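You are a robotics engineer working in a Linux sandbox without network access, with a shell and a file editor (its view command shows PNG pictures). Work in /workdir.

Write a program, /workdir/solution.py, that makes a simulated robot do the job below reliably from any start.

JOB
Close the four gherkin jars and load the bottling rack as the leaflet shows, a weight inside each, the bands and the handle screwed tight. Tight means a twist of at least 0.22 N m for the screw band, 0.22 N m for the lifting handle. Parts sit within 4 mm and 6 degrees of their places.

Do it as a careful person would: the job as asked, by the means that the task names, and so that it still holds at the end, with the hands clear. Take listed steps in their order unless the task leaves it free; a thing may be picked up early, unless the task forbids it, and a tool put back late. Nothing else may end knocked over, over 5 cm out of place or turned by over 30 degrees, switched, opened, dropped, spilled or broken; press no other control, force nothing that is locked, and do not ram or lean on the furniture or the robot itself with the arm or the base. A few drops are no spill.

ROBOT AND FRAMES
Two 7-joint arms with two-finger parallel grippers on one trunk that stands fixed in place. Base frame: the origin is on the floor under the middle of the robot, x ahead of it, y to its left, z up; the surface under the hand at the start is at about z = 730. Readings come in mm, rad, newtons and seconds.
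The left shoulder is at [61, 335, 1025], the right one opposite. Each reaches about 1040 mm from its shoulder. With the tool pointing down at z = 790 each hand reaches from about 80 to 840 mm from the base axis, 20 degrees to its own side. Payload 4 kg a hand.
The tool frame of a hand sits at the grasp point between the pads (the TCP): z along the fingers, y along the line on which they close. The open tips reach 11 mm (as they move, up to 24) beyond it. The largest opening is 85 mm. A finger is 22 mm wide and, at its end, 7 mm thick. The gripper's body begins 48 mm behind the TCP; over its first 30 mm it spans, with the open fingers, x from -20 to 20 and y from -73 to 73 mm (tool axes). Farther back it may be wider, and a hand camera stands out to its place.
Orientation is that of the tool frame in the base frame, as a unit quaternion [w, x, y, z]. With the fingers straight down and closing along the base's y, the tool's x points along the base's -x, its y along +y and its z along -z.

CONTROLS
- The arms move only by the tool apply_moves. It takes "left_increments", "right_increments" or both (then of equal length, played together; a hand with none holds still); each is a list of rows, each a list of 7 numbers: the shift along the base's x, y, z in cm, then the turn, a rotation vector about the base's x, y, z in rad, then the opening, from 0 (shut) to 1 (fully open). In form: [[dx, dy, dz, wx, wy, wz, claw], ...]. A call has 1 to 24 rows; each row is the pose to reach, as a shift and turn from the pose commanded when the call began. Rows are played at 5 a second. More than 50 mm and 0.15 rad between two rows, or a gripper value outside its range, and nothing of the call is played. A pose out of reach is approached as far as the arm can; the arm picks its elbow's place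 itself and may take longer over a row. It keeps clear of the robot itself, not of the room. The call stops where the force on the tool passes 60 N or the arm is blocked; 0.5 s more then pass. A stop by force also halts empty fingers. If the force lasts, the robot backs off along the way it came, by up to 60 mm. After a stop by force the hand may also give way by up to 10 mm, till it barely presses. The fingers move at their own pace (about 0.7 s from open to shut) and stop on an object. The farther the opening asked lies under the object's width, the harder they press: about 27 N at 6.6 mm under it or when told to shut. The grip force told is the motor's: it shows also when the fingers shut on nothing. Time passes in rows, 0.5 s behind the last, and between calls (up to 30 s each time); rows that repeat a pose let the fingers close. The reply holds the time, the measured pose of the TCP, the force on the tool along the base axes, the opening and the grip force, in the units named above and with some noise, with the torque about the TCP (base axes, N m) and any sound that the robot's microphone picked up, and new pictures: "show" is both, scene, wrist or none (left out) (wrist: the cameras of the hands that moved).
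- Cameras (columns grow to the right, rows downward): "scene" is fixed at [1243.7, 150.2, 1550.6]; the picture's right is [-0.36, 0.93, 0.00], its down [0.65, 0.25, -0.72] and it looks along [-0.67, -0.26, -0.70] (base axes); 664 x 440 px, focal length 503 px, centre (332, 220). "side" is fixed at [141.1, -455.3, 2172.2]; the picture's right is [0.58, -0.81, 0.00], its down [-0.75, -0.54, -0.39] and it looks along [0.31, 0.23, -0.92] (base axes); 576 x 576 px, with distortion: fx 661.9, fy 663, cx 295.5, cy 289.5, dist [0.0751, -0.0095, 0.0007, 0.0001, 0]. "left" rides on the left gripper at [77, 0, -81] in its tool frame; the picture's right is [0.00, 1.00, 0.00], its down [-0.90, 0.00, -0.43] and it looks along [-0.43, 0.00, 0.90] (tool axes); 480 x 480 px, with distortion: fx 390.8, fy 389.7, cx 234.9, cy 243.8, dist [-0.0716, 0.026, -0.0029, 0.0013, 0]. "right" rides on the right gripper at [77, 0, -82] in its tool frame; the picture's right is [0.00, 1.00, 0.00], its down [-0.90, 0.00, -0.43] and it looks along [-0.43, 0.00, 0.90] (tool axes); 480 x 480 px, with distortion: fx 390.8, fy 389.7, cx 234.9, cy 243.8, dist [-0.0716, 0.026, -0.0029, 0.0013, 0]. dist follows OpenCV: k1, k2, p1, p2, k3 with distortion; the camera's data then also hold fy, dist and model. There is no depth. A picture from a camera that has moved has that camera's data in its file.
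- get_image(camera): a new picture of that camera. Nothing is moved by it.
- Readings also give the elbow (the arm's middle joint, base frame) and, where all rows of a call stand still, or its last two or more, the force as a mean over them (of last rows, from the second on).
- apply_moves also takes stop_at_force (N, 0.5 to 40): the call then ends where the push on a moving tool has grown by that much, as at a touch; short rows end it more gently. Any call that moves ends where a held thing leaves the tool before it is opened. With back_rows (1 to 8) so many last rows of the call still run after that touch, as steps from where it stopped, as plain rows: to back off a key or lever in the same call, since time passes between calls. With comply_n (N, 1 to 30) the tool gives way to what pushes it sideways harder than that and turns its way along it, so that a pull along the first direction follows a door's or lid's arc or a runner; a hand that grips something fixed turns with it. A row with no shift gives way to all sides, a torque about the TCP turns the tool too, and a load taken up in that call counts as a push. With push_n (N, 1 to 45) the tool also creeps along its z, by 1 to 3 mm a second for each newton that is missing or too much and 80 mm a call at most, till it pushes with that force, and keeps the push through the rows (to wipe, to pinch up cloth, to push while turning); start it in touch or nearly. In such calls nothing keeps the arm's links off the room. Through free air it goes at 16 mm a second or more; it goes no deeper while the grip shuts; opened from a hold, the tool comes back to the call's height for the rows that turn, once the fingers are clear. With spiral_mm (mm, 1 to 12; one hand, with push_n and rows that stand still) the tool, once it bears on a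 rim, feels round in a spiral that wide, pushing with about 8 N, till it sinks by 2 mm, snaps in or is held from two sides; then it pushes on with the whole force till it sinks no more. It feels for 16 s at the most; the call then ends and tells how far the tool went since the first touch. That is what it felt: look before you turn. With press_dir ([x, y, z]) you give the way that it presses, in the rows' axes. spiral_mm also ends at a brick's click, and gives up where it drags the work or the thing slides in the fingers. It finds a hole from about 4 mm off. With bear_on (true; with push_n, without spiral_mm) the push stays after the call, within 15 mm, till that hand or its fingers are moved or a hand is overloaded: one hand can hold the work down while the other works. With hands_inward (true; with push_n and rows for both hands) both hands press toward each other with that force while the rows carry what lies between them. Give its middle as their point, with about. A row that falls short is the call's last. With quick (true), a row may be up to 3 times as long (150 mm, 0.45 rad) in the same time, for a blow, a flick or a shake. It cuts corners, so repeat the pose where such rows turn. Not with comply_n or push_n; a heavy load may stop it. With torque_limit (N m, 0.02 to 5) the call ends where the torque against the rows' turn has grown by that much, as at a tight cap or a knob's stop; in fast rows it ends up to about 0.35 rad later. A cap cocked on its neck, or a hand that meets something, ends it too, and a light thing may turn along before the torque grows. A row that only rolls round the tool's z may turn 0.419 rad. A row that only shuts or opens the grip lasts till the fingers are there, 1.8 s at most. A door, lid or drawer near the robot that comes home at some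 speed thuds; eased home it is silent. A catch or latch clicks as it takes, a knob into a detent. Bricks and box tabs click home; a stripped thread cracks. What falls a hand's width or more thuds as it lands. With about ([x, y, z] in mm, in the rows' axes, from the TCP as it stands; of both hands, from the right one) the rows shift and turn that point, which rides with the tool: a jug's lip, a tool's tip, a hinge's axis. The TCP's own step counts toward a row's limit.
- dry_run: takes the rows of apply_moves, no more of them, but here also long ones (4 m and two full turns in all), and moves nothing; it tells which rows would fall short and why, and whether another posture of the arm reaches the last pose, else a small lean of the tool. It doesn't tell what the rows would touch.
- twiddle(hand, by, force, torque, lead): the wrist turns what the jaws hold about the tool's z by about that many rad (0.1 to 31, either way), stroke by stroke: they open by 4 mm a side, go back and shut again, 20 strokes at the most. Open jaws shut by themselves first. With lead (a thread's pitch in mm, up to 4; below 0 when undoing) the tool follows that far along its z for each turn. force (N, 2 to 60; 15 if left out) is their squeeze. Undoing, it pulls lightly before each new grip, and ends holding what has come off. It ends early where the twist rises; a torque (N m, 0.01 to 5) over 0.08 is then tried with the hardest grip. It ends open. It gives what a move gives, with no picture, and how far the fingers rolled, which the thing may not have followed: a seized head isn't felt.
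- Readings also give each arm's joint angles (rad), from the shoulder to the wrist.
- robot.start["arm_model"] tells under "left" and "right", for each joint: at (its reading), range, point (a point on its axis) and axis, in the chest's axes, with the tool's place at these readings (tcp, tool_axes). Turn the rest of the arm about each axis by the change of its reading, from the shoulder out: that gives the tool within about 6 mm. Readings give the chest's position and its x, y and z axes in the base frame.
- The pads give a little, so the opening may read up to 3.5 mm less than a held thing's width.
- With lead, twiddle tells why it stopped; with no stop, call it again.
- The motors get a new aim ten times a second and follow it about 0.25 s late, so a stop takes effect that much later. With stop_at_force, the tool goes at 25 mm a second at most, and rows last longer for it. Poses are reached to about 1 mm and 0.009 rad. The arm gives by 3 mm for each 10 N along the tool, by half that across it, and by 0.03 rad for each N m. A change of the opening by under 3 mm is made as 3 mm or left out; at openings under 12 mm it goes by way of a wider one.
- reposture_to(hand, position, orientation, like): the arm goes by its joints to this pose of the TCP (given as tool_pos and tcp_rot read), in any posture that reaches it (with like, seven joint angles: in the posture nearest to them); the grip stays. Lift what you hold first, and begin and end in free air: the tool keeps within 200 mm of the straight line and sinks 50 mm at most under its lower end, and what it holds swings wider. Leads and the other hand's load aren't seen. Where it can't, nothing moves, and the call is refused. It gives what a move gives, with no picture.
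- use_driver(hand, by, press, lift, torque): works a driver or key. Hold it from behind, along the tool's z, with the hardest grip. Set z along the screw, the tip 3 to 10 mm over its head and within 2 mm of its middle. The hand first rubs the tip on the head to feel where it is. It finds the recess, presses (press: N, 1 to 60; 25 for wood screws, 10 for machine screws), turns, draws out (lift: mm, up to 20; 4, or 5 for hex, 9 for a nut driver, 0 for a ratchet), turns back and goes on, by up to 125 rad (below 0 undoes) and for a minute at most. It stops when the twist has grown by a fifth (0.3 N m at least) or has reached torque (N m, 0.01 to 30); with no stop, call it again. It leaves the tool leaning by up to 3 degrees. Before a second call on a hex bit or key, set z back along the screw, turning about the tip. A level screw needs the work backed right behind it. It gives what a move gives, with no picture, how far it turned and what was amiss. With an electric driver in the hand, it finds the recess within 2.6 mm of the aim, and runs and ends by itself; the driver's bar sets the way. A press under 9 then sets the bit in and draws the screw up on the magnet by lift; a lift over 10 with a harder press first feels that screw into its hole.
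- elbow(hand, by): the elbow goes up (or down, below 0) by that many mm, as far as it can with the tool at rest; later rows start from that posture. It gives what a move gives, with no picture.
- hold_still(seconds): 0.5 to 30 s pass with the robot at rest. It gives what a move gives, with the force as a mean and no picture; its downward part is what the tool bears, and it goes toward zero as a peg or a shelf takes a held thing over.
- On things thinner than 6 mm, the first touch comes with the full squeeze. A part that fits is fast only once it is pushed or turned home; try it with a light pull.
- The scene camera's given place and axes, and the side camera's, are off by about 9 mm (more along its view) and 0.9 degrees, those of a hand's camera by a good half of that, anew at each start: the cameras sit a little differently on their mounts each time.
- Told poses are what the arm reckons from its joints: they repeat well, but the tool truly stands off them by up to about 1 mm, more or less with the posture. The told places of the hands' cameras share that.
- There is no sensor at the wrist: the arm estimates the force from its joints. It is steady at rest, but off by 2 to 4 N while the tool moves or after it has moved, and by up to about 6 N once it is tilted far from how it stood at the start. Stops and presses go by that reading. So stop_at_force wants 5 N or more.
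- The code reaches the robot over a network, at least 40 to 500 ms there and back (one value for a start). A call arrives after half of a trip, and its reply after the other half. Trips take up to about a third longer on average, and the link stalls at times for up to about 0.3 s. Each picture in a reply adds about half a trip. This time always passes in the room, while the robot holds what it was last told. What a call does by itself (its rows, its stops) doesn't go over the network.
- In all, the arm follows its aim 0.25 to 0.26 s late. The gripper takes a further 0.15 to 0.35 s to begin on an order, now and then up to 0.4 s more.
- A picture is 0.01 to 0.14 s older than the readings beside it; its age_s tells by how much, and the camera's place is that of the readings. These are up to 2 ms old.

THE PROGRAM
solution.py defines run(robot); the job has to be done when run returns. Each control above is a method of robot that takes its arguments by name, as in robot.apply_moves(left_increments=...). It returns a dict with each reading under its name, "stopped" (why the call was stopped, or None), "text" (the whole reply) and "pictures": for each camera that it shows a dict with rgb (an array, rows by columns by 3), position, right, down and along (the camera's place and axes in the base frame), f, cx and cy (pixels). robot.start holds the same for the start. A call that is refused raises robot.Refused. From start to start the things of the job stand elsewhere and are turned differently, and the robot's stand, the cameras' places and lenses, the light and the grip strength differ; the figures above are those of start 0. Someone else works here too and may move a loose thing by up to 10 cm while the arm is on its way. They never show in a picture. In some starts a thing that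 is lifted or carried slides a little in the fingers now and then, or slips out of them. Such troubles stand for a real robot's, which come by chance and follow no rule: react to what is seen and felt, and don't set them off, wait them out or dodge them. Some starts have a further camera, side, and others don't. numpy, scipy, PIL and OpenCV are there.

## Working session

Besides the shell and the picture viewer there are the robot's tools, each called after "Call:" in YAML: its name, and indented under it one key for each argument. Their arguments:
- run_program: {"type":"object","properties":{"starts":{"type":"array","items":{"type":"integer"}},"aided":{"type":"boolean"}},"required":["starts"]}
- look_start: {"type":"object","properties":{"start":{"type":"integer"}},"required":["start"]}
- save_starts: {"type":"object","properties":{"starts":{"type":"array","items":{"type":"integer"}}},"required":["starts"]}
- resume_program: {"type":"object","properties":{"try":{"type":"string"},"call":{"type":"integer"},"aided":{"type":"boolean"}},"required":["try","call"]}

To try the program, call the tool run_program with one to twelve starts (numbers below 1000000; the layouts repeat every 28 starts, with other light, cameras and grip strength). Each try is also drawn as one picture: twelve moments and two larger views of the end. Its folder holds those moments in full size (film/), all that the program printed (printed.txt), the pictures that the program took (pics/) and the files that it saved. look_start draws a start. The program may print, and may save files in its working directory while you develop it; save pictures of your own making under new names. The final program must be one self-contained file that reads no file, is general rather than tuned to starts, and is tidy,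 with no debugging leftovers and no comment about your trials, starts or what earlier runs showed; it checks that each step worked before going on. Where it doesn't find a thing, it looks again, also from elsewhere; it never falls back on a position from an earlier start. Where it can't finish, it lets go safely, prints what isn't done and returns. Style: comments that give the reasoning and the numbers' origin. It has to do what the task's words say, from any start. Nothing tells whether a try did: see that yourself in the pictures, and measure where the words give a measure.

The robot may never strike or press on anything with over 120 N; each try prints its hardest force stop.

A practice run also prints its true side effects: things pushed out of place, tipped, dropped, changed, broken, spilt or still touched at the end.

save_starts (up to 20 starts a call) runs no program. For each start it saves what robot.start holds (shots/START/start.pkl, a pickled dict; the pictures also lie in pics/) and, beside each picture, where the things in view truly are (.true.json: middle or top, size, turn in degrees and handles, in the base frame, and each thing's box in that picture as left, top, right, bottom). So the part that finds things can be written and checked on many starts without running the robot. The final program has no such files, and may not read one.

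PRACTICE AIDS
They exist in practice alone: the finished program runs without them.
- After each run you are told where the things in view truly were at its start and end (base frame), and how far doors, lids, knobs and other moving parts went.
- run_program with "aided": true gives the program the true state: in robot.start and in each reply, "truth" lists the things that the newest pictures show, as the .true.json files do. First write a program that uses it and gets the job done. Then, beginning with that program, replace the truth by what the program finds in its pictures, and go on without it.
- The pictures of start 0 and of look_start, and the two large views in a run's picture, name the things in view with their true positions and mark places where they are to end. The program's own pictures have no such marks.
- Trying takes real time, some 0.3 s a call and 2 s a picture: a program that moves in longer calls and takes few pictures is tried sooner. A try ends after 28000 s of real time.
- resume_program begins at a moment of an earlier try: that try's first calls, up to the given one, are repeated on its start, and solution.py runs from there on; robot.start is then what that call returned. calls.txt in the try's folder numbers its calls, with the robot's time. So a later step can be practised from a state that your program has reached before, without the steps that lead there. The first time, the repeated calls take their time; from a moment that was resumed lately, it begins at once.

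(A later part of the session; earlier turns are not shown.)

```bash
cd /workdir; cat > summ.py <<'E'
import json,glob,pickle,os
import numpy as np
for s in range(28):
    th={}
    for f in glob.glob(f'shots/{s}/pics/*.true.json'):
        for t in json.load(open(f))['things']:
            th[(t['name'],tuple(t['centre']))]=t
    st=pickle.load(open(f'shots/{s}/start.pkl','rb'))
    print('==',s,st['left_tool_pos'],st['right_tool_pos'],st['chest position'],list(st['pictures']),[ (p['rgb'].shape,p['f']) for p in st['pictures'].values()])
    names=sorted(set(k[0] for k in th))
    for n in names:
        l=[t for k,t in th.items() if k[0]==n]
        print('  ',n,l[0]['size'],l[0]['foot_top_z'],[(int(t['centre'][0]),int(t['centre'][1]),int(t['yaw']),t['tilt']) for t in l])
E
python3 summ.py
```

```text
== 0 [448.9, 98.9, 1048.9] [463.6, -282.5, 1056.5] [0.0, 0.1, 1024.6] ['scene', 'right', 'left', 'side'] [((440, 664, 3), 503.2), ((480, 480, 3), 390.8), ((480, 480, 3), 390.8), ((576, 576, 3), 661.9)]
   bottling rack [180.0, 180.0, 138.0] [730.0, 868.0] [(519, -120, 88, 0)]
   glass lid [47.0, 47.0, 12.0] [730.0, 742.0] [(352, 307, 178, 0), (524, 294, -13, 0), (438, 68, 91, 0), (614, 252, -89, 0)]
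   hold-down ring [142.0, 142.0, 18.0] [730.0, 748.0] [(432, -439, 166, 0)]
   pickle weight [38.0, 38.0, 20.0] [730.0, 750.0] [(395, 230, -73, 0), (362, 110, -123, 0), (382, -16, -157, 0), (693, 287, -150, 0)]
   screw band [55.0, 55.0, 22.0] [730.0, 752.0] [(372, -103, -4, 0), (692, -289, 37, 0)]
   square gherkin jar [52.0, 52.0, 90.0] [730.0, 820.0] [(624, 374, 163, 0), (724, -77, -79, 0), (742, 59, -74, 0), (817, 188, 109, 0)]
== 1 [503.6, 205.2, 1022.5] [429.1, -165.1, 1081.9] [0.1, 0.1, 1024.7] ['scene', 'right', 'left', 'side'] [((440, 664, 3), 410.3), ((480, 480, 3), 390.8), ((480, 480, 3), 390.8), ((576, 576, 3), 524.1)]
   bottling rack [180.0, 180.0, 138.0] [730.0, 868.0] [(799, -82, 97, 0)]
   glass lid [47.0, 47.0, 12.0] [730.0, 742.0] [(480, 225, -142, 0), (560, -250, 50, 0), (560, 221, 78, 0), (592, 374, -39, 0)]
   hold-down ring [142.0, 142.0, 18.0] [730.0, 748.0] [(470, -447, -169, 0)]
   pickle weight [38.0, 38.0, 20.0] [730.0, 750.0] [(451, -199, -166, 0), (621, 141, -26, 0), (655, 250, -27, 0), (881, 109, 170, 0)]
   screw band [55.0, 55.0, 22.0] [730.0, 752.0] [(693, -289, 72, 0), (447, -308, 74, 0)]
   square gherkin jar [52.0, 52.0, 90.0] [730.0, 820.0] [(468, -21, 106, 0), (641, 50, 97, 0), (841, 273, -144, 0), (740, 366, 56, 0)]
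== 2 [475.3, 457.4, 1053.3] [375.4, -21.9, 1053.9] [0.1, -0.0, 1024.8] ['scene', 'right', 'left', 'side'] [((440, 664, 3), 408.6), ((480, 480, 3), 390.8), ((480, 480, 3), 390.8), ((576, 576, 3), 348.4)]
   bottling rack [180.0, 180.0, 138.0] [730.0, 868.0] [(660, 0, -90, 0)]
   glass lid [47.0, 47.0, 12.0] [730.0, 742.0] [(617, 317, 9, 0), (566, 181, 83, 0), (920, 434, -71, 0), (474, 506, 72, 0)]
   hold-down ring [142.0, 142.0, 18.0] [730.0, 748.0] [(630, -394, 94, 0)]
   pickle weight [38.0, 38.0, 20.0] [730.0, 750.0] [(869, 27, -51, 0), (462, 313, 140, 0), (737, 537, 58, 0), (466, 117, 74, 0)]
   screw band [55.0, 55.0, 22.0] [730.0, 752.0] [(488, -50, 85, 0), (832, -67, 170, 0)]
   square gherkin jar [52.0, 52.0, 90.0] [730.0, 820.0] [(723, 178, -30, 0), (699, 353, 25, 0), (596, 537, -180, 0), (569, 406, 141, 0)]
== 3 [490.8, 233.0, 1064.6] [485.7, -244.6, 1066.2] [-0.0, 0.1, 1024.7] ['scene', 'right', 'left', 'side'] [((440, 664, 3), 370.2), ((480, 480, 3), 390.8), ((480, 480, 3), 390.8), ((576, 576, 3), 474.7)]
   bottling rack [180.0, 180.0, 138.0] [730.0, 868.0] [(669, -116, -94, 0)]
   glass lid [47.0, 47.0, 12.0] [730.0, 742.0] [(511, -150, -52, 0), (511, -61, -66, 0), (603, 269, -13, 0), (731, 396, -92, 0)]
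   hold-down ring [142.0, 142.0, 18.0] [730.0, 748.0] [(533, -494, -8, 0)]
   pickle weight [38.0, 38.0, 20.0] [730.0, 750.0] [(694, 62, 0, 0), (459, 122, -177, 0), (760, 54, -56, 0), (498, 246, 144, 0)]
   screw band [55.0, 55.0, 22.0] [730.0, 752.0] [(738, -297, -28, 0), (705, -414, 115, 0)]
   square gherkin jar [52.0, 52.0, 90.0] [730.0, 820.0] [(841, -85, -5, 0), (535, 63, 128, 0), (933, 165, 129, 0), (663, 160, -34, 0)]
== 4 [455.0, 297.2, 1024.0] [515.7, -171.7, 1028.0] [0.1, 0.2, 1024.8] ['scene', 'right', 'left', 'side'] [((440, 664, 3), 506.9), ((480, 480, 3), 390.8), ((480, 480, 3), 390.8), ((576, 576, 3), 438.0)]
   bottling rack [180.0, 180.0, 138.0] [730.0, 868.0] [(766, 14, -172, 0)]
   glass lid [47.0, 47.0, 12.0] [730.0, 742.0] [(608, 197, 12, 0), (577, 442, 170, 0), (664, 370, 44, 0), (534, 40, -60, 0)]
   hold-down ring [142.0, 142.0, 18.0] [730.0, 748.0] [(491, -312, 86, 0)]
   pickle weight [38.0, 38.0, 20.0] [730.0, 750.0] [(687, 161, -95, 0), (759, 173, 57, 0), (452, 197, 179, 0), (882, 339, 136, 0)]
   screw band [55.0, 55.0, 22.0] [730.0, 752.0] [(523, -178, -55, 0), (659, -194, -67, 0)]
   square gherkin jar [52.0, 52.0, 90.0] [730.0, 820.0] [(736, 260, 27, 0), (618, 536, -123, 0), (531, 295, -65, 0), (489, 470, 132, 0)]
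== 5 [516.6, 169.8, 984.2] [485.6, -244.0, 1076.3] [-0.0, -0.0, 1024.8] ['scene', 'right', 'left', 'side'] [((440, 664, 3), 580.5), ((480, 480, 3), 390.8), ((480, 480, 3), 390.8), ((576, 576, 3), 777.3)]
   bottling rack [180.0, 180.0, 138.0] [730.0, 868.0] [(588, -89, -103, 0)]
   glass lid [47.0, 47.0, 12.0] [730.0, 742.0] [(444, 235, -39, 0), (606, 176, -23, 0), (516, 341, 89, 0), (812, 191, 155, 0)]
   hold-down ring [142.0, 142.0, 18.0] [730.0, 748.0] [(467, -296, 82, 0)]
   pickle weight [38.0, 38.0, 20.0] [730.0, 750.0] [(385, 140, 167, 0), (547, 449, -59, 0), (708, 192, -105, 0), (540, 258, 5, 0)]
   screw band [55.0, 55.0, 22.0] [730.0, 752.0] [(759, 20, 151, 0), (651, -295, 32, 0)]
   square gherkin jar [52.0, 52.0, 90.0] [730.0, 820.0] [(669, 82, -84, 0), (852, -32, -10, 0), (501, 81, -59, 0), (596, 88, 1, 0)]
== 6 [472.6, 268.5, 1030.4] [445.9, -114.1, 1076.9] [0.1, 0.2, 1024.9] ['scene', 'right', 'left', 'side'] [((440, 664, 3), 374.6), ((480, 480, 3), 390.8), ((480, 480, 3), 390.8), ((576, 576, 3), 462.4)]
   bottling rack [180.0, 180.0, 138.0] [730.0, 868.0] [(629, 1, -166, 0)]
   glass lid [47.0, 47.0, 12.0] [730.0, 742.0] [(462, 260, -179, 0), (635, 355, -91, 0), (505, 420, 151, 0), (704, 350, -175, 0)]
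   hold-down ring [142.0, 142.0, 18.0] [730.0, 748.0] [(667, -520, -43, 0)]
   pickle weight [38.0, 38.0, 20.0] [730.0, 750.0] [(804, 168, 73, 0), (481, 345, -8, 0), (784, 326, 76, 0), (580, 483, -69, 0)]
   screw band [55.0, 55.0, 22.0] [730.0, 752.0] [(800, 66, 102, 0), (495, -296, -87, 0)]
   square gherkin jar [52.0, 52.0, 90.0] [730.0, 820.0] [(557, 220, -149, 0), (700, 230, -3, 0), (821, 428, 129, 0), (720, 496, -56, 0)]
== 7 [464.4, 282.0, 1060.0] [517.6, -163.9, 1000.3] [-0.1, -0.0, 1024.8] ['scene', 'right', 'left', 'side'] [((440, 664, 3), 604.4), ((480, 480, 3), 390.8), ((480, 480, 3), 390.8), ((576, 576, 3), 777.3)]
   bottling rack [180.0, 180.0, 138.0] [730.0, 868.0] [(773, 89, 11, 0)]
   glass lid [47.0, 47.0, 12.0] [730.0, 742.0] [(388, -219, 83, 0), (425, 477, 146, 0), (496, 321, 51, 0), (781, 411, -90, 0)]
   hold-down ring [142.0, 142.0, 18.0] [730.0, 748.0] [(482, -361, -179, 0)]
   pickle weight [38.0, 38.0, 20.0] [730.0, 750.0] [(628, 36, 18, 0), (479, 244, 32, 0), (678, 455, -165, 0), (484, 137, 172, 0)]
   screw band [55.0, 55.0, 22.0] [730.0, 752.0] [(559, -196, -179, 0), (663, -101, -49, 0)]
   square gherkin jar [52.0, 52.0, 90.0] [730.0, 820.0] [(648, 267, -165, 0), (488, 55, -63, 0), (847, 269, 164, 0), (582, 533, -141, 0)]
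== 8 [498.5, 380.0, 1026.4] [452.9, -77.7, 1030.2] [0.1, 0.1, 1024.9] ['scene', 'right', 'left', 'side'] [((440, 664, 3), 449.9), ((480, 480, 3), 390.8), ((480, 480, 3), 390.8), ((576, 576, 3), 777.3)]
   bottling rack [180.0, 180.0, 138.0] [730.0, 868.0] [(602, 55, -86, 0)]
   glass lid [47.0, 47.0, 12.0] [730.0, 742.0] [(556, 257, -88, 0), (703, 375, 128, 0), (424, 467, -68, 0), (640, 265, 155, 0)]
   hold-down ring [142.0, 142.0, 18.0] [730.0, 748.0] [(466, -315, -37, 0)]
   pickle weight [38.0, 38.0, 20.0] [730.0, 750.0] [(762, 171, 61, 0), (504, 373, -45, 0), (595, 355, 2, 0), (410, 302, 141, 0)]
   screw band [55.0, 55.0, 22.0] [730.0, 752.0] [(443, -79, -14, 0), (777, 85, 9, 0)]
   square gherkin jar [52.0, 52.0, 90.0] [730.0, 820.0] [(608, 517, 145, 0), (437, 213, -78, 0), (835, 504, -66, 0), (777, 294, 110, 0)]
== 9 [513.8, 175.1, 1024.8] [512.4, -182.6, 1018.4] [0.1, 0.1, 1024.9] ['scene', 'right', 'left', 'side'] [((440, 664, 3), 518.1), ((480, 480, 3), 390.8), ((480, 480, 3), 390.8), ((576, 576, 3), 777.3)]
   bottling rack [180.0, 180.0, 138.0] [730.0, 868.0] [(613, -12, -89, 0)]
   glass lid [47.0, 47.0, 12.0] [730.0, 742.0] [(573, 264, 130, 0), (784, 105, -39, 0), (477, 460, -9, 0), (545, 353, -173, 0)]
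   hold-down ring [142.0, 142.0, 18.0] [730.0, 748.0] [(469, -433, 89, 0)]
   pickle weight [38.0, 38.0, 20.0] [730.0, 750.0] [(513, 139, 45, 0), (416, 316, -31, 0), (421, -16, 13, 0), (418, 215, 155, 0)]
   screw band [55.0, 55.0, 22.0] [730.0, 752.0] [(418, -221, 154, 0), (630, -186, 95, 0)]
   square gherkin jar [52.0, 52.0, 90.0] [730.0, 820.0] [(441, -82, 86, 0), (768, -23, 75, 0), (461, 64, 98, 0), (786, 304, -95, 0)]
== 10 [459.4, 290.7, 1054.0] [526.7, -129.4, 1003.7] [0.1, 0.0, 1024.7] ['scene', 'right', 'left', 'side'] [((440, 664, 3), 460.2), ((480, 480, 3), 390.8), ((480, 480, 3), 390.8), ((576, 576, 3), 531.3)]
   bottling rack [180.0, 180.0, 138.0] [730.0, 868.0] [(595, -114, 104, 0)]
   glass lid [47.0, 47.0, 12.0] [730.0, 742.0] [(395, 143, -95, 0), (455, 357, 65, 0), (613, 431, -107, 0), (513, 518, -67, 0)]
   hold-down ring [142.0, 142.0, 18.0] [730.0, 748.0] [(508, -355, -138, 0)]
   pickle weight [38.0, 38.0, 20.0] [730.0, 750.0] [(679, 80, -12, 0), (412, 217, 104, 0), (550, 174, 89, 0), (560, 356, 6, 0)]
   screw band [55.0, 55.0, 22.0] [730.0, 752.0] [(423, -23, -53, 0), (684, -317, -89, 0)]
   square gherkin jar [52.0, 52.0, 90.0] [730.0, 820.0] [(661, 165, 53, 0), (856, 191, -105, 0), (722, 425, 117, 0), (633, 304, -167, 0)]
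== 11 [540.1, 248.2, 984.3] [478.6, -257.7, 1009.8] [-0.0, 0.0, 1024.7] ['scene', 'right', 'left', 'side'] [((440, 664, 3), 453.7), ((480, 480, 3), 390.8), ((480, 480, 3), 390.8), ((576, 576, 3), 777.3)]
   bottling rack [180.0, 180.0, 138.0] [730.0, 868.0] [(562, -35, -88, 0)]
   glass lid [47.0, 47.0, 12.0] [730.0, 742.0] [(404, 224, -47, 0), (725, 337, 114, 0), (530, 431, -166, 0), (442, 447, 135, 0)]
   hold-down ring [142.0, 142.0, 18.0] [730.0, 748.0] [(479, -277, -77, 0)]
   pickle weight [38.0, 38.0, 20.0] [730.0, 750.0] [(430, 325, -28, 0), (506, 227, 66, 0), (460, 139, 40, 0), (360, 129, 149, 0)]
   screw band [55.0, 55.0, 22.0] [730.0, 752.0] [(620, -217, -139, 0), (365, -141, 96, 0)]
   square gherkin jar [52.0, 52.0, 90.0] [730.0, 820.0] [(607, 157, 140, 0), (754, -28, -117, 0), (736, 182, -30, 0), (606, 308, 114, 0)]
== 12 [499.8, 212.7, 978.3] [438.2, -141.9, 1064.7] [-0.1, -0.1, 1024.8] ['scene', 'right', 'left', 'side'] [((440, 664, 3), 411.4), ((480, 480, 3), 390.8), ((480, 480, 3), 390.8), ((576, 576, 3), 777.3)]
   bottling rack [180.0, 180.0, 138.0] [730.0, 868.0] [(660, -100, -90, 0)]
   glass lid [47.0, 47.0, 12.0] [730.0, 742.0] [(802, -150, -60, 0), (707, 101, 172, 0), (833, 210, 98, 0), (743, 176, -99, 0)]
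   hold-down ring [142.0, 142.0, 18.0] [730.0, 748.0] [(494, -530, 111, 0)]
   pickle weight [38.0, 38.0, 20.0] [730.0, 750.0] [(834, -35, -78, 0), (544, 288, -166, 0), (509, 218, 6, 0), (591, 197, -7, 0)]
   screw band [55.0, 55.0, 22.0] [730.0, 752.0] [(503, -91, -106, 0), (669, -399, -105, 0)]
   square gherkin jar [52.0, 52.0, 90.0] [730.0, 820.0] [(620, 83, -121, 0), (859, 95, 146, 0), (727, 384, -105, 0), (532, 107, 82, 0)]
== 13 [487.6, 241.4, 1024.4] [497.9, -218.7, 987.6] [-0.0, 0.0, 1024.9] ['scene', 'right', 'left', 'side'] [((440, 664, 3), 477.5), ((480, 480, 3), 390.8), ((480, 480, 3), 390.8), ((576, 576, 3), 516.6)]
   bottling rack [180.0, 180.0, 138.0] [730.0, 868.0] [(552, -122, 91, 0)]
   glass lid [47.0, 47.0, 12.0] [730.0, 742.0] [(528, 19, 39, 0), (571, 349, -26, 0), (624, 88, 19, 0), (607, 163, 5, 0)]
   hold-down ring [142.0, 142.0, 18.0] [730.0, 748.0] [(507, -446, 139, 0)]
   pickle weight [38.0, 38.0, 20.0] [730.0, 750.0] [(519, 180, 24, 0), (501, 266, 100, 0), (876, 312, 166, 0), (862, 203, 9, 0)]
   screw band [55.0, 55.0, 22.0] [730.0, 752.0] [(532, -295, -157, 0), (673, -304, -60, 0)]
   square gherkin jar [52.0, 52.0, 90.0] [730.0, 820.0] [(711, -171, -156, 0), (837, 26, 70, 0), (739, 204, 48, 0), (476, 367, -143, 0)]
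== 14 [564.6, 273.0, 976.9] [443.6, -121.5, 1050.5] [-0.0, 0.1, 1024.7] ['scene', 'right', 'left', 'side'] [((440, 664, 3), 467.9), ((480, 480, 3), 390.8), ((480, 480, 3), 390.8), ((576, 576, 3), 777.3)]
   bottling rack [180.0, 180.0, 138.0] [730.0, 868.0] [(705, -103, -84, 0)]
   glass lid [47.0, 47.0, 12.0] [730.0, 742.0] [(659, 55, 153, 0), (487, 46, -52, 0), (742, 343, 43, 0), (580, 115, -120, 0)]
   hold-down ring [142.0, 142.0, 18.0] [730.0, 748.0] [(581, -529, -100, 0)]
   pickle weight [38.0, 38.0, 20.0] [730.0, 750.0] [(610, 387, -177, 0), (698, 432, -72, 0), (540, 396, -21, 0), (532, 312, -141, 0)]
   screw band [55.0, 55.0, 22.0] [730.0, 752.0] [(590, -290, -104, 0), (758, -311, 39, 0)]
   square gherkin jar [52.0, 52.0, 90.0] [730.0, 820.0] [(739, 256, 58, 0), (842, 234, -6, 0), (936, 61, 173, 0), (628, 226, -54, 0)]
== 15 [449.4, 306.0, 1051.2] [529.5, -123.3, 977.6] [-0.1, 0.0, 1024.8] ['scene', 'right', 'left', 'side'] [((440, 664, 3), 503.5), ((480, 480, 3), 390.8), ((480, 480, 3), 390.8), ((576, 576, 3), 479.0)]
   bottling rack [180.0, 180.0, 138.0] [730.0, 868.0] [(614, -41, -89, 0)]
   glass lid [47.0, 47.0, 12.0] [730.0, 742.0] [(512, 368, 60, 0), (438, -37, -87, 0), (501, 491, -120, 0), (435, 235, 78, 0)]
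   hold-down ring [142.0, 142.0, 18.0] [730.0, 748.0] [(503, -484, 132, 0)]
   pickle weight [38.0, 38.0, 20.0] [730.0, 750.0] [(837, -13, -61, 0), (667, 268, -151, 0), (430, 328, 116, 0), (413, 118, 61, 0)]
   screw band [55.0, 55.0, 22.0] [730.0, 752.0] [(440, -143, 88, 0), (657, -248, 75, 0)]
   square gherkin jar [52.0, 52.0, 90.0] [730.0, 820.0] [(755, 25, 84, 0), (869, 279, 64, 0), (610, 428, 23, 0), (577, 213, -83, 0)]
== 16 [457.3, 293.4, 1066.8] [437.4, -142.8, 1076.3] [0.2, -0.0, 1024.8] ['scene', 'right', 'left', 'side'] [((440, 664, 3), 433.2), ((480, 480, 3), 390.8), ((480, 480, 3), 390.8), ((576, 576, 3), 777.3)]
   bottling rack [180.0, 180.0, 138.0] [730.0, 868.0] [(588, -55, -94, 0)]
   glass lid [47.0, 47.0, 12.0] [730.0, 742.0] [(430, 78, -27, 0), (436, 286, 31, 0), (427, -77, -22, 0), (457, 458, -40, 0)]
   hold-down ring [142.0, 142.0, 18.0] [730.0, 748.0] [(449, -442, 68, 0)]
   pickle weight [38.0, 38.0, 20.0] [730.0, 750.0] [(354, 67, 161, 0), (525, 222, 89, 0), (727, -2, 62, 0), (580, 413, -115, 0)]
   screw band [55.0, 55.0, 22.0] [730.0, 752.0] [(519, 112, 77, 0), (408, -273, -114, 0)]
   square gherkin jar [52.0, 52.0, 90.0] [730.0, 820.0] [(681, 258, -22, 0), (593, 201, -102, 0), (540, 331, 165, 0), (796, 357, -57, 0)]
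== 17 [488.5, 393.6, 1080.2] [527.5, -130.4, 1018.5] [-0.0, 0.1, 1024.8] ['scene', 'right', 'left', 'side'] [((440, 664, 3), 604.4), ((480, 480, 3), 390.8), ((480, 480, 3), 390.8), ((576, 576, 3), 395.0)]
   bottling rack [180.0, 180.0, 138.0] [730.0, 868.0] [(820, 32, -147, 0)]
   glass lid [47.0, 47.0, 12.0] [730.0, 742.0] [(565, 131, 148, 0), (674, 207, -123, 0), (786, 394, -2, 0), (523, 458, -14, 0)]
   hold-down ring [142.0, 142.0, 18.0] [730.0, 748.0] [(531, -371, -66, 0)]
   pickle weight [38.0, 38.0, 20.0] [730.0, 750.0] [(622, -91, -111, 0), (495, 98, -6, 0), (533, 378, -167, 0), (557, 28, 86, 0)]
   screw band [55.0, 55.0, 22.0] [730.0, 752.0] [(640, 32, 146, 0), (731, -267, -47, 0)]
   square gherkin jar [52.0, 52.0, 90.0] [730.0, 820.0] [(759, 260, 4, 0), (495, 248, 1, 0), (614, 529, -155, 0), (661, 387, -138, 0)]
== 18 [523.0, 311.0, 994.7] [445.4, -113.9, 1062.8] [0.0, 0.2, 1024.8] ['scene', 'right', 'left', 'side'] [((440, 664, 3), 421.4), ((480, 480, 3), 390.8), ((480, 480, 3), 390.8), ((576, 576, 3), 777.3)]
   bottling rack [180.0, 180.0, 138.0] [730.0, 868.0] [(609, 28, -87, 0)]
   glass lid [47.0, 47.0, 12.0] [730.0, 742.0] [(450, 297, 129, 0), (444, 90, 163, 0), (512, 380, -107, 0), (512, 181, 177, 0)]
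   hold-down ring [142.0, 142.0, 18.0] [730.0, 748.0] [(474, -314, -101, 0)]
   pickle weight [38.0, 38.0, 20.0] [730.0, 750.0] [(807, 43, 79, 0), (582, 424, 1, 0), (685, 211, 9, 0), (503, 522, 20, 0)]
   screw band [55.0, 55.0, 22.0] [730.0, 752.0] [(585, -178, 2, 0), (449, -89, 15, 0)]
   square gherkin jar [52.0, 52.0, 90.0] [730.0, 820.0] [(624, 559, 27, 0), (594, 295, -154, 0), (738, 392, 2, 0), (785, 294, 50, 0)]
== 19 [495.2, 223.6, 1006.8] [503.3, -205.6, 990.1] [0.0, 0.1, 1024.9] ['scene', 'right', 'left', 'side'] [((440, 664, 3), 447.6), ((480, 480, 3), 390.8), ((480, 480, 3), 390.8), ((576, 576, 3), 516.7)]
   bottling rack [180.0, 180.0, 138.0] [730.0, 868.0] [(630, -37, 85, 0)]
   glass lid [47.0, 47.0, 12.0] [730.0, 742.0] [(704, 132, -106, 0), (434, 284, -99, 0), (881, 205, 167, 0), (635, 360, -125, 0)]
   hold-down ring [142.0, 142.0, 18.0] [730.0, 748.0] [(532, -518, 148, 0)]
   pickle weight [38.0, 38.0, 20.0] [730.0, 750.0] [(505, 240, -62, 0), (492, 430, -109, 0), (824, 70, 3, 0), (729, 383, 179, 0)]
   screw band [55.0, 55.0, 22.0] [730.0, 752.0] [(625, -281, -19, 0), (788, -95, 73, 0)]
   square gherkin jar [52.0, 52.0, 90.0] [730.0, 820.0] [(542, 137, 28, 0), (647, 224, -135, 0), (773, 289, -1, 0), (882, 309, -121, 0)]
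== 20 [485.0, 245.4, 1074.5] [499.4, -214.7, 1061.5] [-0.1, 0.1, 1024.8] ['scene', 'right', 'left', 'side'] [((440, 664, 3), 428.5), ((480, 480, 3), 390.8), ((480, 480, 3), 390.8), ((576, 576, 3), 434.7)]
   bottling rack [180.0, 180.0, 138.0] [730.0, 868.0] [(567, -29, -91, 0)]
   glass lid [47.0, 47.0, 12.0] [730.0, 742.0] [(414, -10, -21, 0), (418, -144, -2, 0), (547, 192, 168, 0), (474, 248, -101, 0)]
   hold-down ring [142.0, 142.0, 18.0] [730.0, 748.0] [(459, -365, -88, 0)]
   pickle weight [38.0, 38.0, 20.0] [730.0, 750.0] [(381, 381, -112, 0), (412, 130, -139, 0), (560, 334, 148, 0), (373, 303, -85, 0)]
   screw band [55.0, 55.0, 22.0] [730.0, 752.0] [(739, -75, -43, 0), (621, -210, 140, 0)]
   square gherkin jar [52.0, 52.0, 90.0] [730.0, 820.0] [(807, 277, -36, 0), (753, 130, 25, 0), (541, 432, 20, 0), (642, 263, -87, 0)]
== 21 [513.6, 177.6, 1047.2] [479.7, -256.2, 1051.8] [-0.0, 0.0, 1024.8] ['scene', 'right', 'left', 'side'] [((440, 664, 3), 438.5), ((480, 480, 3), 390.8), ((480, 480, 3), 390.8), ((576, 576, 3), 477.1)]
   bottling rack [180.0, 180.0, 138.0] [730.0, 868.0] [(604, -151, -91, 0)]
   glass lid [47.0, 47.0, 12.0] [730.0, 742.0] [(435, -69, 40, 0), (528, 127, -71, 0), (755, 322, -60, 0), (434, 235, -74, 0)]
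   hold-down ring [142.0, 142.0, 18.0] [730.0, 748.0] [(450, -422, -84, 0)]
   pickle weight [38.0, 38.0, 20.0] [730.0, 750.0] [(426, 47, -14, 0), (645, -11, 42, 0), (729, 212, 71, 0), (536, 249, -108, 0)]
   screw band [55.0, 55.0, 22.0] [730.0, 752.0] [(811, -85, 144, 0), (592, -340, -84, 0)]
   square gherkin jar [52.0, 52.0, 90.0] [730.0, 820.0] [(762, 28, 14, 0), (690, 120, -8, 0), (521, -15, 83, 0), (636, 285, 8, 0)]
== 22 [546.6, 308.8, 977.0] [436.6, -144.2, 1080.6] [-0.0, 0.2, 1024.8] ['scene', 'right', 'left', 'side'] [((440, 664, 3), 583.0), ((480, 480, 3), 390.8), ((480, 480, 3), 390.8), ((576, 576, 3), 777.3)]
   bottling rack [180.0, 180.0, 138.0] [730.0, 868.0] [(610, -50, -90, 0)]
   glass lid [47.0, 47.0, 12.0] [730.0, 742.0] [(419, -80, -161, 0), (443, 168, 90, 0), (758, 479, 80, 0), (500, 461, 78, 0)]
   hold-down ring [142.0, 142.0, 18.0] [730.0, 748.0] [(477, -331, 103, 0)]
   pickle weight [38.0, 38.0, 20.0] [730.0, 750.0] [(550, 156, 38, 0), (391, 88, 72, 0), (575, 90, 174, 0), (872, 83, -108, 0)]
   screw band [55.0, 55.0, 22.0] [730.0, 752.0] [(717, -240, 157, 0), (687, -341, 21, 0)]
   square gherkin jar [52.0, 52.0, 90.0] [730.0, 820.0] [(466, 53, -153, 0), (788, 353, 161, 0), (413, 296, -24, 0), (607, 299, 147, 0)]
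== 23 [495.1, 224.2, 1028.0] [428.9, -166.1, 1080.0] [-0.0, 0.2, 1024.7] ['scene', 'right', 'left', 'side'] [((440, 664, 3), 421.9), ((480, 480, 3), 390.8), ((480, 480, 3), 390.8), ((576, 576, 3), 777.3)]
   bottling rack [180.0, 180.0, 138.0] [730.0, 868.0] [(714, -6, -91, 0)]
   glass lid [47.0, 47.0, 12.0] [730.0, 742.0] [(614, 359, 139, 0), (561, 93, -35, 0), (812, 480, 63, 0), (658, 134, 13, 0)]
   hold-down ring [142.0, 142.0, 18.0] [730.0, 748.0] [(560, -450, 126, 0)]
   pickle weight [38.0, 38.0, 20.0] [730.0, 750.0] [(491, -36, -168, 0), (561, -105, -95, 0), (609, 250, -48, 0), (516, 243, 95, 0)]
   screw band [55.0, 55.0, 22.0] [730.0, 752.0] [(886, 7, -69, 0), (672, -297, 167, 0)]
   square gherkin jar [52.0, 52.0, 90.0] [730.0, 820.0] [(772, 159, -117, 0), (698, 242, -10, 0), (765, 346, 178, 0), (674, 444, 117, 0)]
== 24 [452.5, 301.2, 1048.5] [375.4, -25.1, 1021.3] [0.0, 0.0, 1024.8] ['scene', 'right', 'left', 'side'] [((440, 664, 3), 533.5), ((480, 480, 3), 390.8), ((480, 480, 3), 390.8), ((576, 576, 3), 599.3)]
   bottling rack [180.0, 180.0, 138.0] [730.0, 868.0] [(588, -8, -11, 0)]
   glass lid [47.0, 47.0, 12.0] [730.0, 742.0] [(667, 158, -143, 0), (549, 208, 4, 0), (425, 181, -111, 0), (394, 341, -161, 0)]
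   hold-down ring [142.0, 142.0, 18.0] [730.0, 748.0] [(494, -384, -173, 0)]
   pickle weight [38.0, 38.0, 20.0] [730.0, 750.0] [(537, 433, -124, 0), (623, 285, -128, 0), (502, 331, -98, 0), (749, 409, -160, 0)]
   screw band [55.0, 55.0, 22.0] [730.0, 752.0] [(473, -233, -109, 0), (569, -194, -70, 0)]
   square gherkin jar [52.0, 52.0, 90.0] [730.0, 820.0] [(751, 162, 10, 0), (548, 539, -42, 0), (612, 442, 84, 0), (790, 257, -127, 0)]
== 25 [440.8, 129.8, 1073.4] [540.9, -357.1, 980.1] [0.1, -0.0, 1024.8] ['scene', 'right', 'left', 'side'] [((440, 664, 3), 480.0), ((480, 480, 3), 390.8), ((480, 480, 3), 390.8), ((576, 576, 3), 515.6)]
   bottling rack [180.0, 180.0, 138.0] [730.0, 868.0] [(596, -166, -94, 0)]
   glass lid [47.0, 47.0, 12.0] [730.0, 742.0] [(424, -248, 25, 0), (557, 110, -162, 0), (629, 151, 1, 0), (469, 103, 90, 0)]
   hold-down ring [142.0, 142.0, 18.0] [730.0, 748.0] [(477, -544, -128, 0)]
   pickle weight [38.0, 38.0, 20.0] [730.0, 750.0] [(448, -63, -158, 0), (402, 228, 85, 0), (407, 135, -3, 0), (542, 193, -90, 0)]
   screw band [55.0, 55.0, 22.0] [730.0, 752.0] [(516, -339, 36, 0), (608, -369, -84, 0)]
   square gherkin jar [52.0, 52.0, 90.0] [730.0, 820.0] [(663, 8, -151, 0), (759, 55, 76, 0), (818, -161, 58, 0), (824, 274, 148, 0)]
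== 26 [421.4, 182.1, 1069.0] [440.4, -131.9, 1074.2] [0.1, 0.1, 1024.8] ['scene', 'right', 'left', 'side'] [((440, 664, 3), 407.4), ((480, 480, 3), 390.8), ((480, 480, 3), 390.8), ((576, 576, 3), 777.3)]
   bottling rack [180.0, 180.0, 138.0] [730.0, 868.0] [(657, -62, -84, 0)]
   glass lid [47.0, 47.0, 12.0] [730.0, 742.0] [(484, 9, 12, 0), (475, 335, 106, 0), (654, 203, -90, 0), (474, 236, 23, 0)]
   hold-down ring [142.0, 142.0, 18.0] [730.0, 748.0] [(536, -342, 99, 0)]
   pickle weight [38.0, 38.0, 20.0] [730.0, 750.0] [(653, 289, 179, 0), (498, 140, -55, 0), (530, 415, 101, 0), (746, 221, -130, 0)]
   screw band [55.0, 55.0, 22.0] [730.0, 752.0] [(754, -220, -96, 0), (671, -278, -87, 0)]
   square gherkin jar [52.0, 52.0, 90.0] [730.0, 820.0] [(596, 113, -25, 0), (572, 228, 116, 0), (681, 490, 56, 0), (709, 83, 90, 0)]
== 27 [497.5, 218.6, 1034.2] [431.7, -157.9, 1082.8] [-0.1, 0.2, 1024.8] ['scene', 'right', 'left', 'side'] [((440, 664, 3), 412.1), ((480, 480, 3), 390.8), ((480, 480, 3), 390.8), ((576, 576, 3), 425.8)]
   bottling rack [180.0, 180.0, 138.0] [730.0, 868.0] [(668, -37, 180, 0)]
   glass lid [47.0, 47.0, 12.0] [730.0, 742.0] [(452, 198, 135, 0), (559, 181, 17, 0), (843, 204, 163, 0), (646, 332, -94, 0)]
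   hold-down ring [142.0, 142.0, 18.0] [730.0, 748.0] [(470, -375, -89, 0)]
   pickle weight [38.0, 38.0, 20.0] [730.0, 750.0] [(468, -40, -85, 0), (451, 36, 4, 0), (534, 385, -121, 0), (406, 313, 103, 0)]
   screw band [55.0, 55.0, 22.0] [730.0, 752.0] [(476, -192, -172, 0), (575, -220, -169, 0)]
   square gherkin jar [52.0, 52.0, 90.0] [730.0, 820.0] [(654, 237, 4, 0), (762, 110, 24, 0), (517, 470, 45, 0), (489, 307, 1, 0)]
```

```bash
cd /workdir; cat > mont.py <<'E'
import sys,pickle,numpy as np,cv2
def m(starts,cam,out,cols=3,scale=1):
    ims=[]
    for s in starts:
        st=pickle.load(open(f'shots/{s}/start.pkl','rb'))
        im=st['pictures'][cam]['rgb'][:,:,::-1].copy()
        im=cv2.resize(im,None,fx=scale,fy=scale,interpolation=cv2.INTER_CUBIC)
        cv2.putText(im,str(s),(5,25),0,0.8,(0,0,255),2)
        ims.append(im)
    while len(ims)%cols: ims.append(ims[0]*0)
    cv2.imwrite(out,np.vstack([np.hstack(ims[i:i+cols]) for i in range(0,len(ims),cols)]))
if __name__=='__main__':
    m(range(0,9),'side','/tmp/a.png')
    m(range(0,9),'scene','/tmp/b.png')
E
python3 mont.py
```

```text
(no output)
```

View /tmp/a.png

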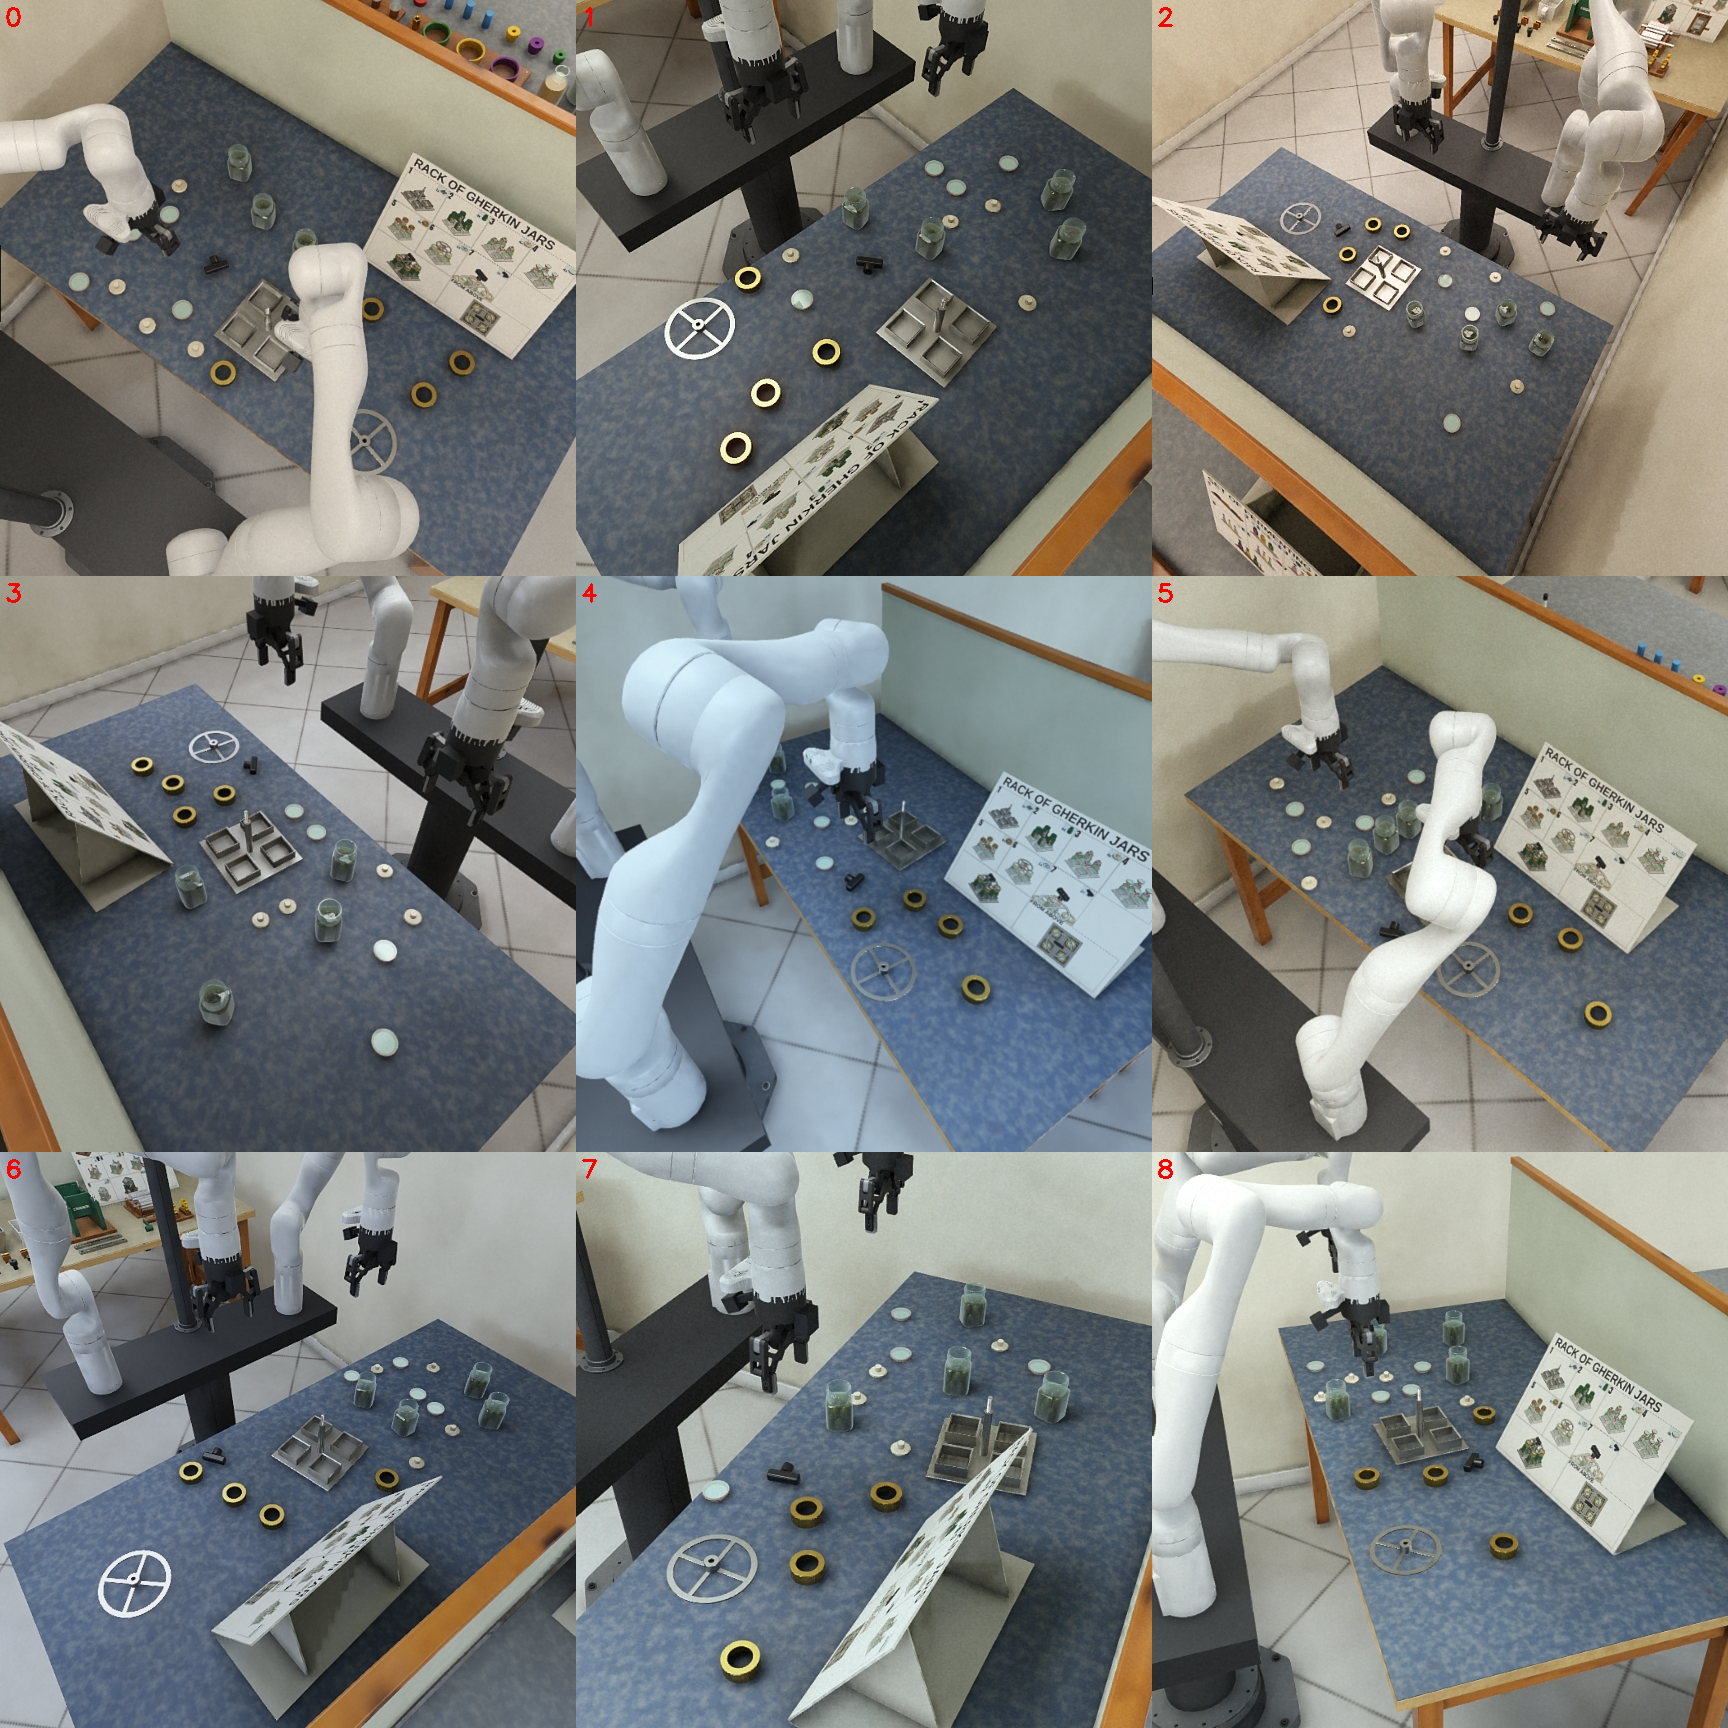

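View /tmp/b.png

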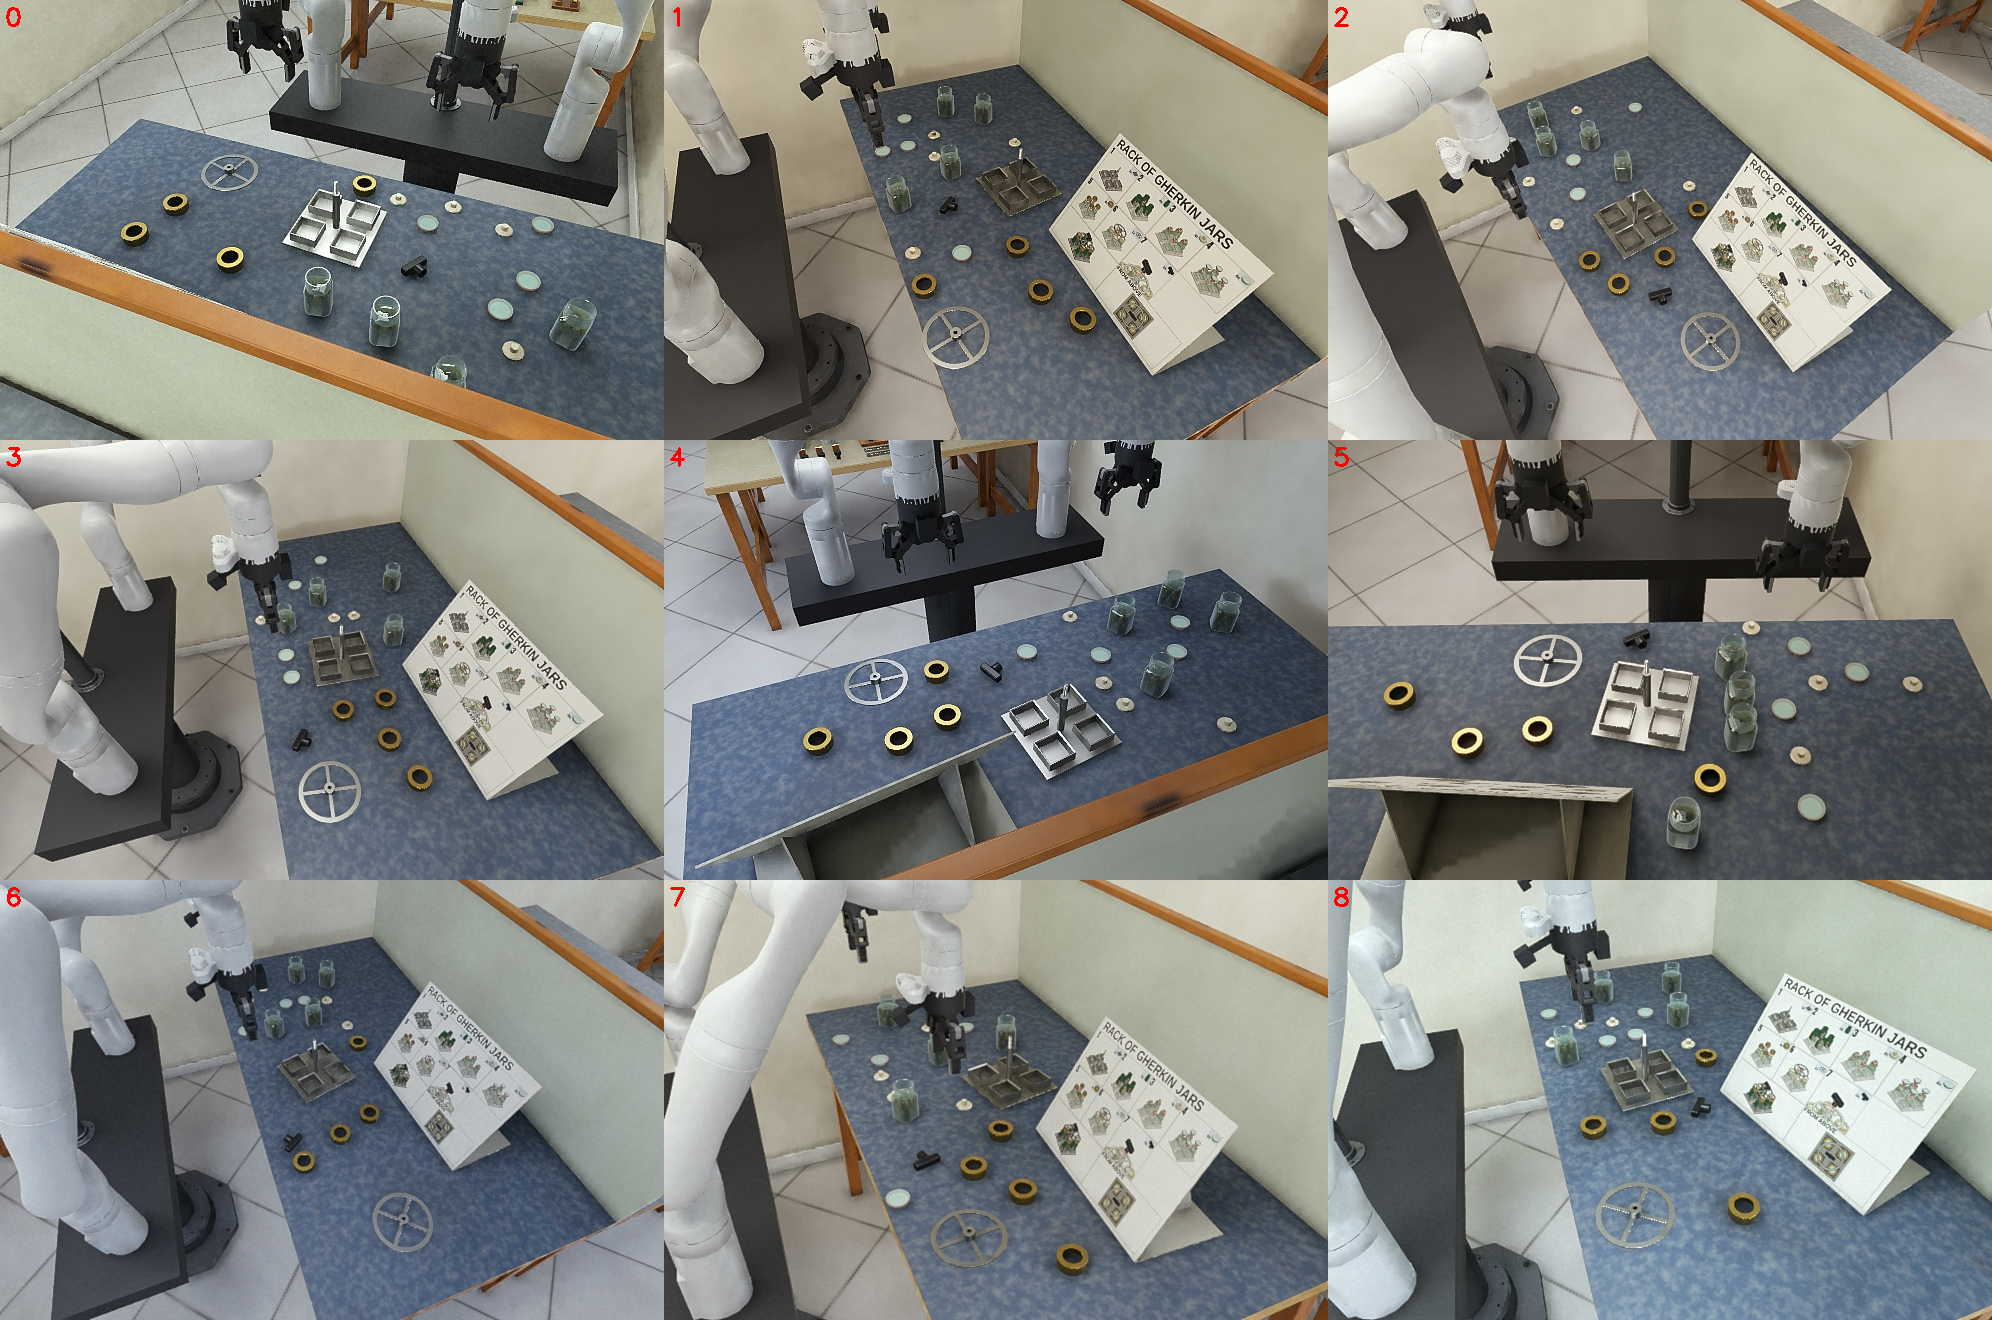

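Call:
look_start:
  start: 4

```text
time_s: 0.0
left_tool_pos: [455.0, 297.2, 1024.0]
left_tcp_rot: [0.0, 0.0, 1.0, 0.0]
left_wrist_force: [0.0, 0.0, 0.0]
left_torque: [0.0, 0.0, 0.0]
left_grip_width: 85.3
left_grip_force: 0.0
left_joint angles: [-0.749, 0.527, -1.286, 1.634, 0.515, 1.375, 2.536]
left_elbow: [203.9, 477.9, 1392.0]
right_tool_pos: [515.7, -171.7, 1028.0]
right_tcp_rot: [0.0, 0.0, 1.0, 0.0]
right_wrist_force: [0.0, 0.0, 0.0]
right_torque: [0.0, 0.0, 0.0]
right_grip_width: 85.3
right_grip_force: 0.0
right_joint angles: [-0.126, 0.546, -0.785, 1.344, 0.382, 1.405, 2.492]
right_elbow: [272.0, -363.9, 1387.0]
chest position: [0.1, 0.2, 1024.8]
chest axes: [[1.0, 0.0, 0.0], [0.0, 1.0, 0.0], [0.0, 0.0, 1.0]]
pictures: runs/003_start4/pics/000_scene.png, runs/003_start4/pics/000_right.png, runs/003_start4/pics/000_left.png, runs/003_start4/pics/000_side.png
```

```bash
cd /workdir; cat > cam.py <<'E'
import numpy as np, cv2
class Cam:
    def __init__(s,p):
        s.rgb=p.get('rgb'); s.pos=np.array(p['position'],float)
        s.R=np.array([p['right'],p['down'],p['along']],float)
        s.K=np.array([[p['f'],0,p['cx']],[0,p.get('fy',p['f']),p['cy']],[0,0,1.]])
        s.dist=np.array(p.get('dist',[0]*5),float)
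    def project(s,P):
        P=np.asarray(P,float); c=(P.reshape(-1,3)-s.pos)@s.R.T
        return cv2.projectPoints(c,np.zeros(3),np.zeros(3),s.K,s.dist)[0].reshape(P.shape[:-1]+(2,))
    def rays(s,uv):
        uv=np.asarray(uv,float); n=cv2.undistortPoints(uv.reshape(-1,1,2),s.K,s.dist).reshape(-1,2)
        return (np.c_[n,np.ones(len(n))]@s.R).reshape(uv.shape[:-1]+(3,))
    def hit(s,uv,z):
        d=s.rays(uv); return s.pos+d*((z-s.pos[2])/d[...,2:3])
E
python3 -c "
import pickle
from cam import *
s=pickle.load(open('shots/0/start.pkl','rb'))
c=Cam(s['pictures']['side'])
print(c.hit([[365,258],[515,358],[215,263],[462,362],[424,394]],735))
for z in (900,950,1000): print(c.hit([[413,153]],z))
"
```

```text
[[ 794.01640119 -191.62598733  735.        ]
 [ 782.10806988 -599.46767851  735.        ]
 [ 573.66032403   92.49116014  735.        ]
 [ 705.07280543 -509.11043906  735.        ]
 [ 593.12447119 -478.36342933  735.        ]]
[[1001.78021894 -165.14994253  900.        ]]
[[ 967.95376796 -176.55341908  950.        ]]
[[ 934.12731697 -187.95689564 1000.        ]]
```

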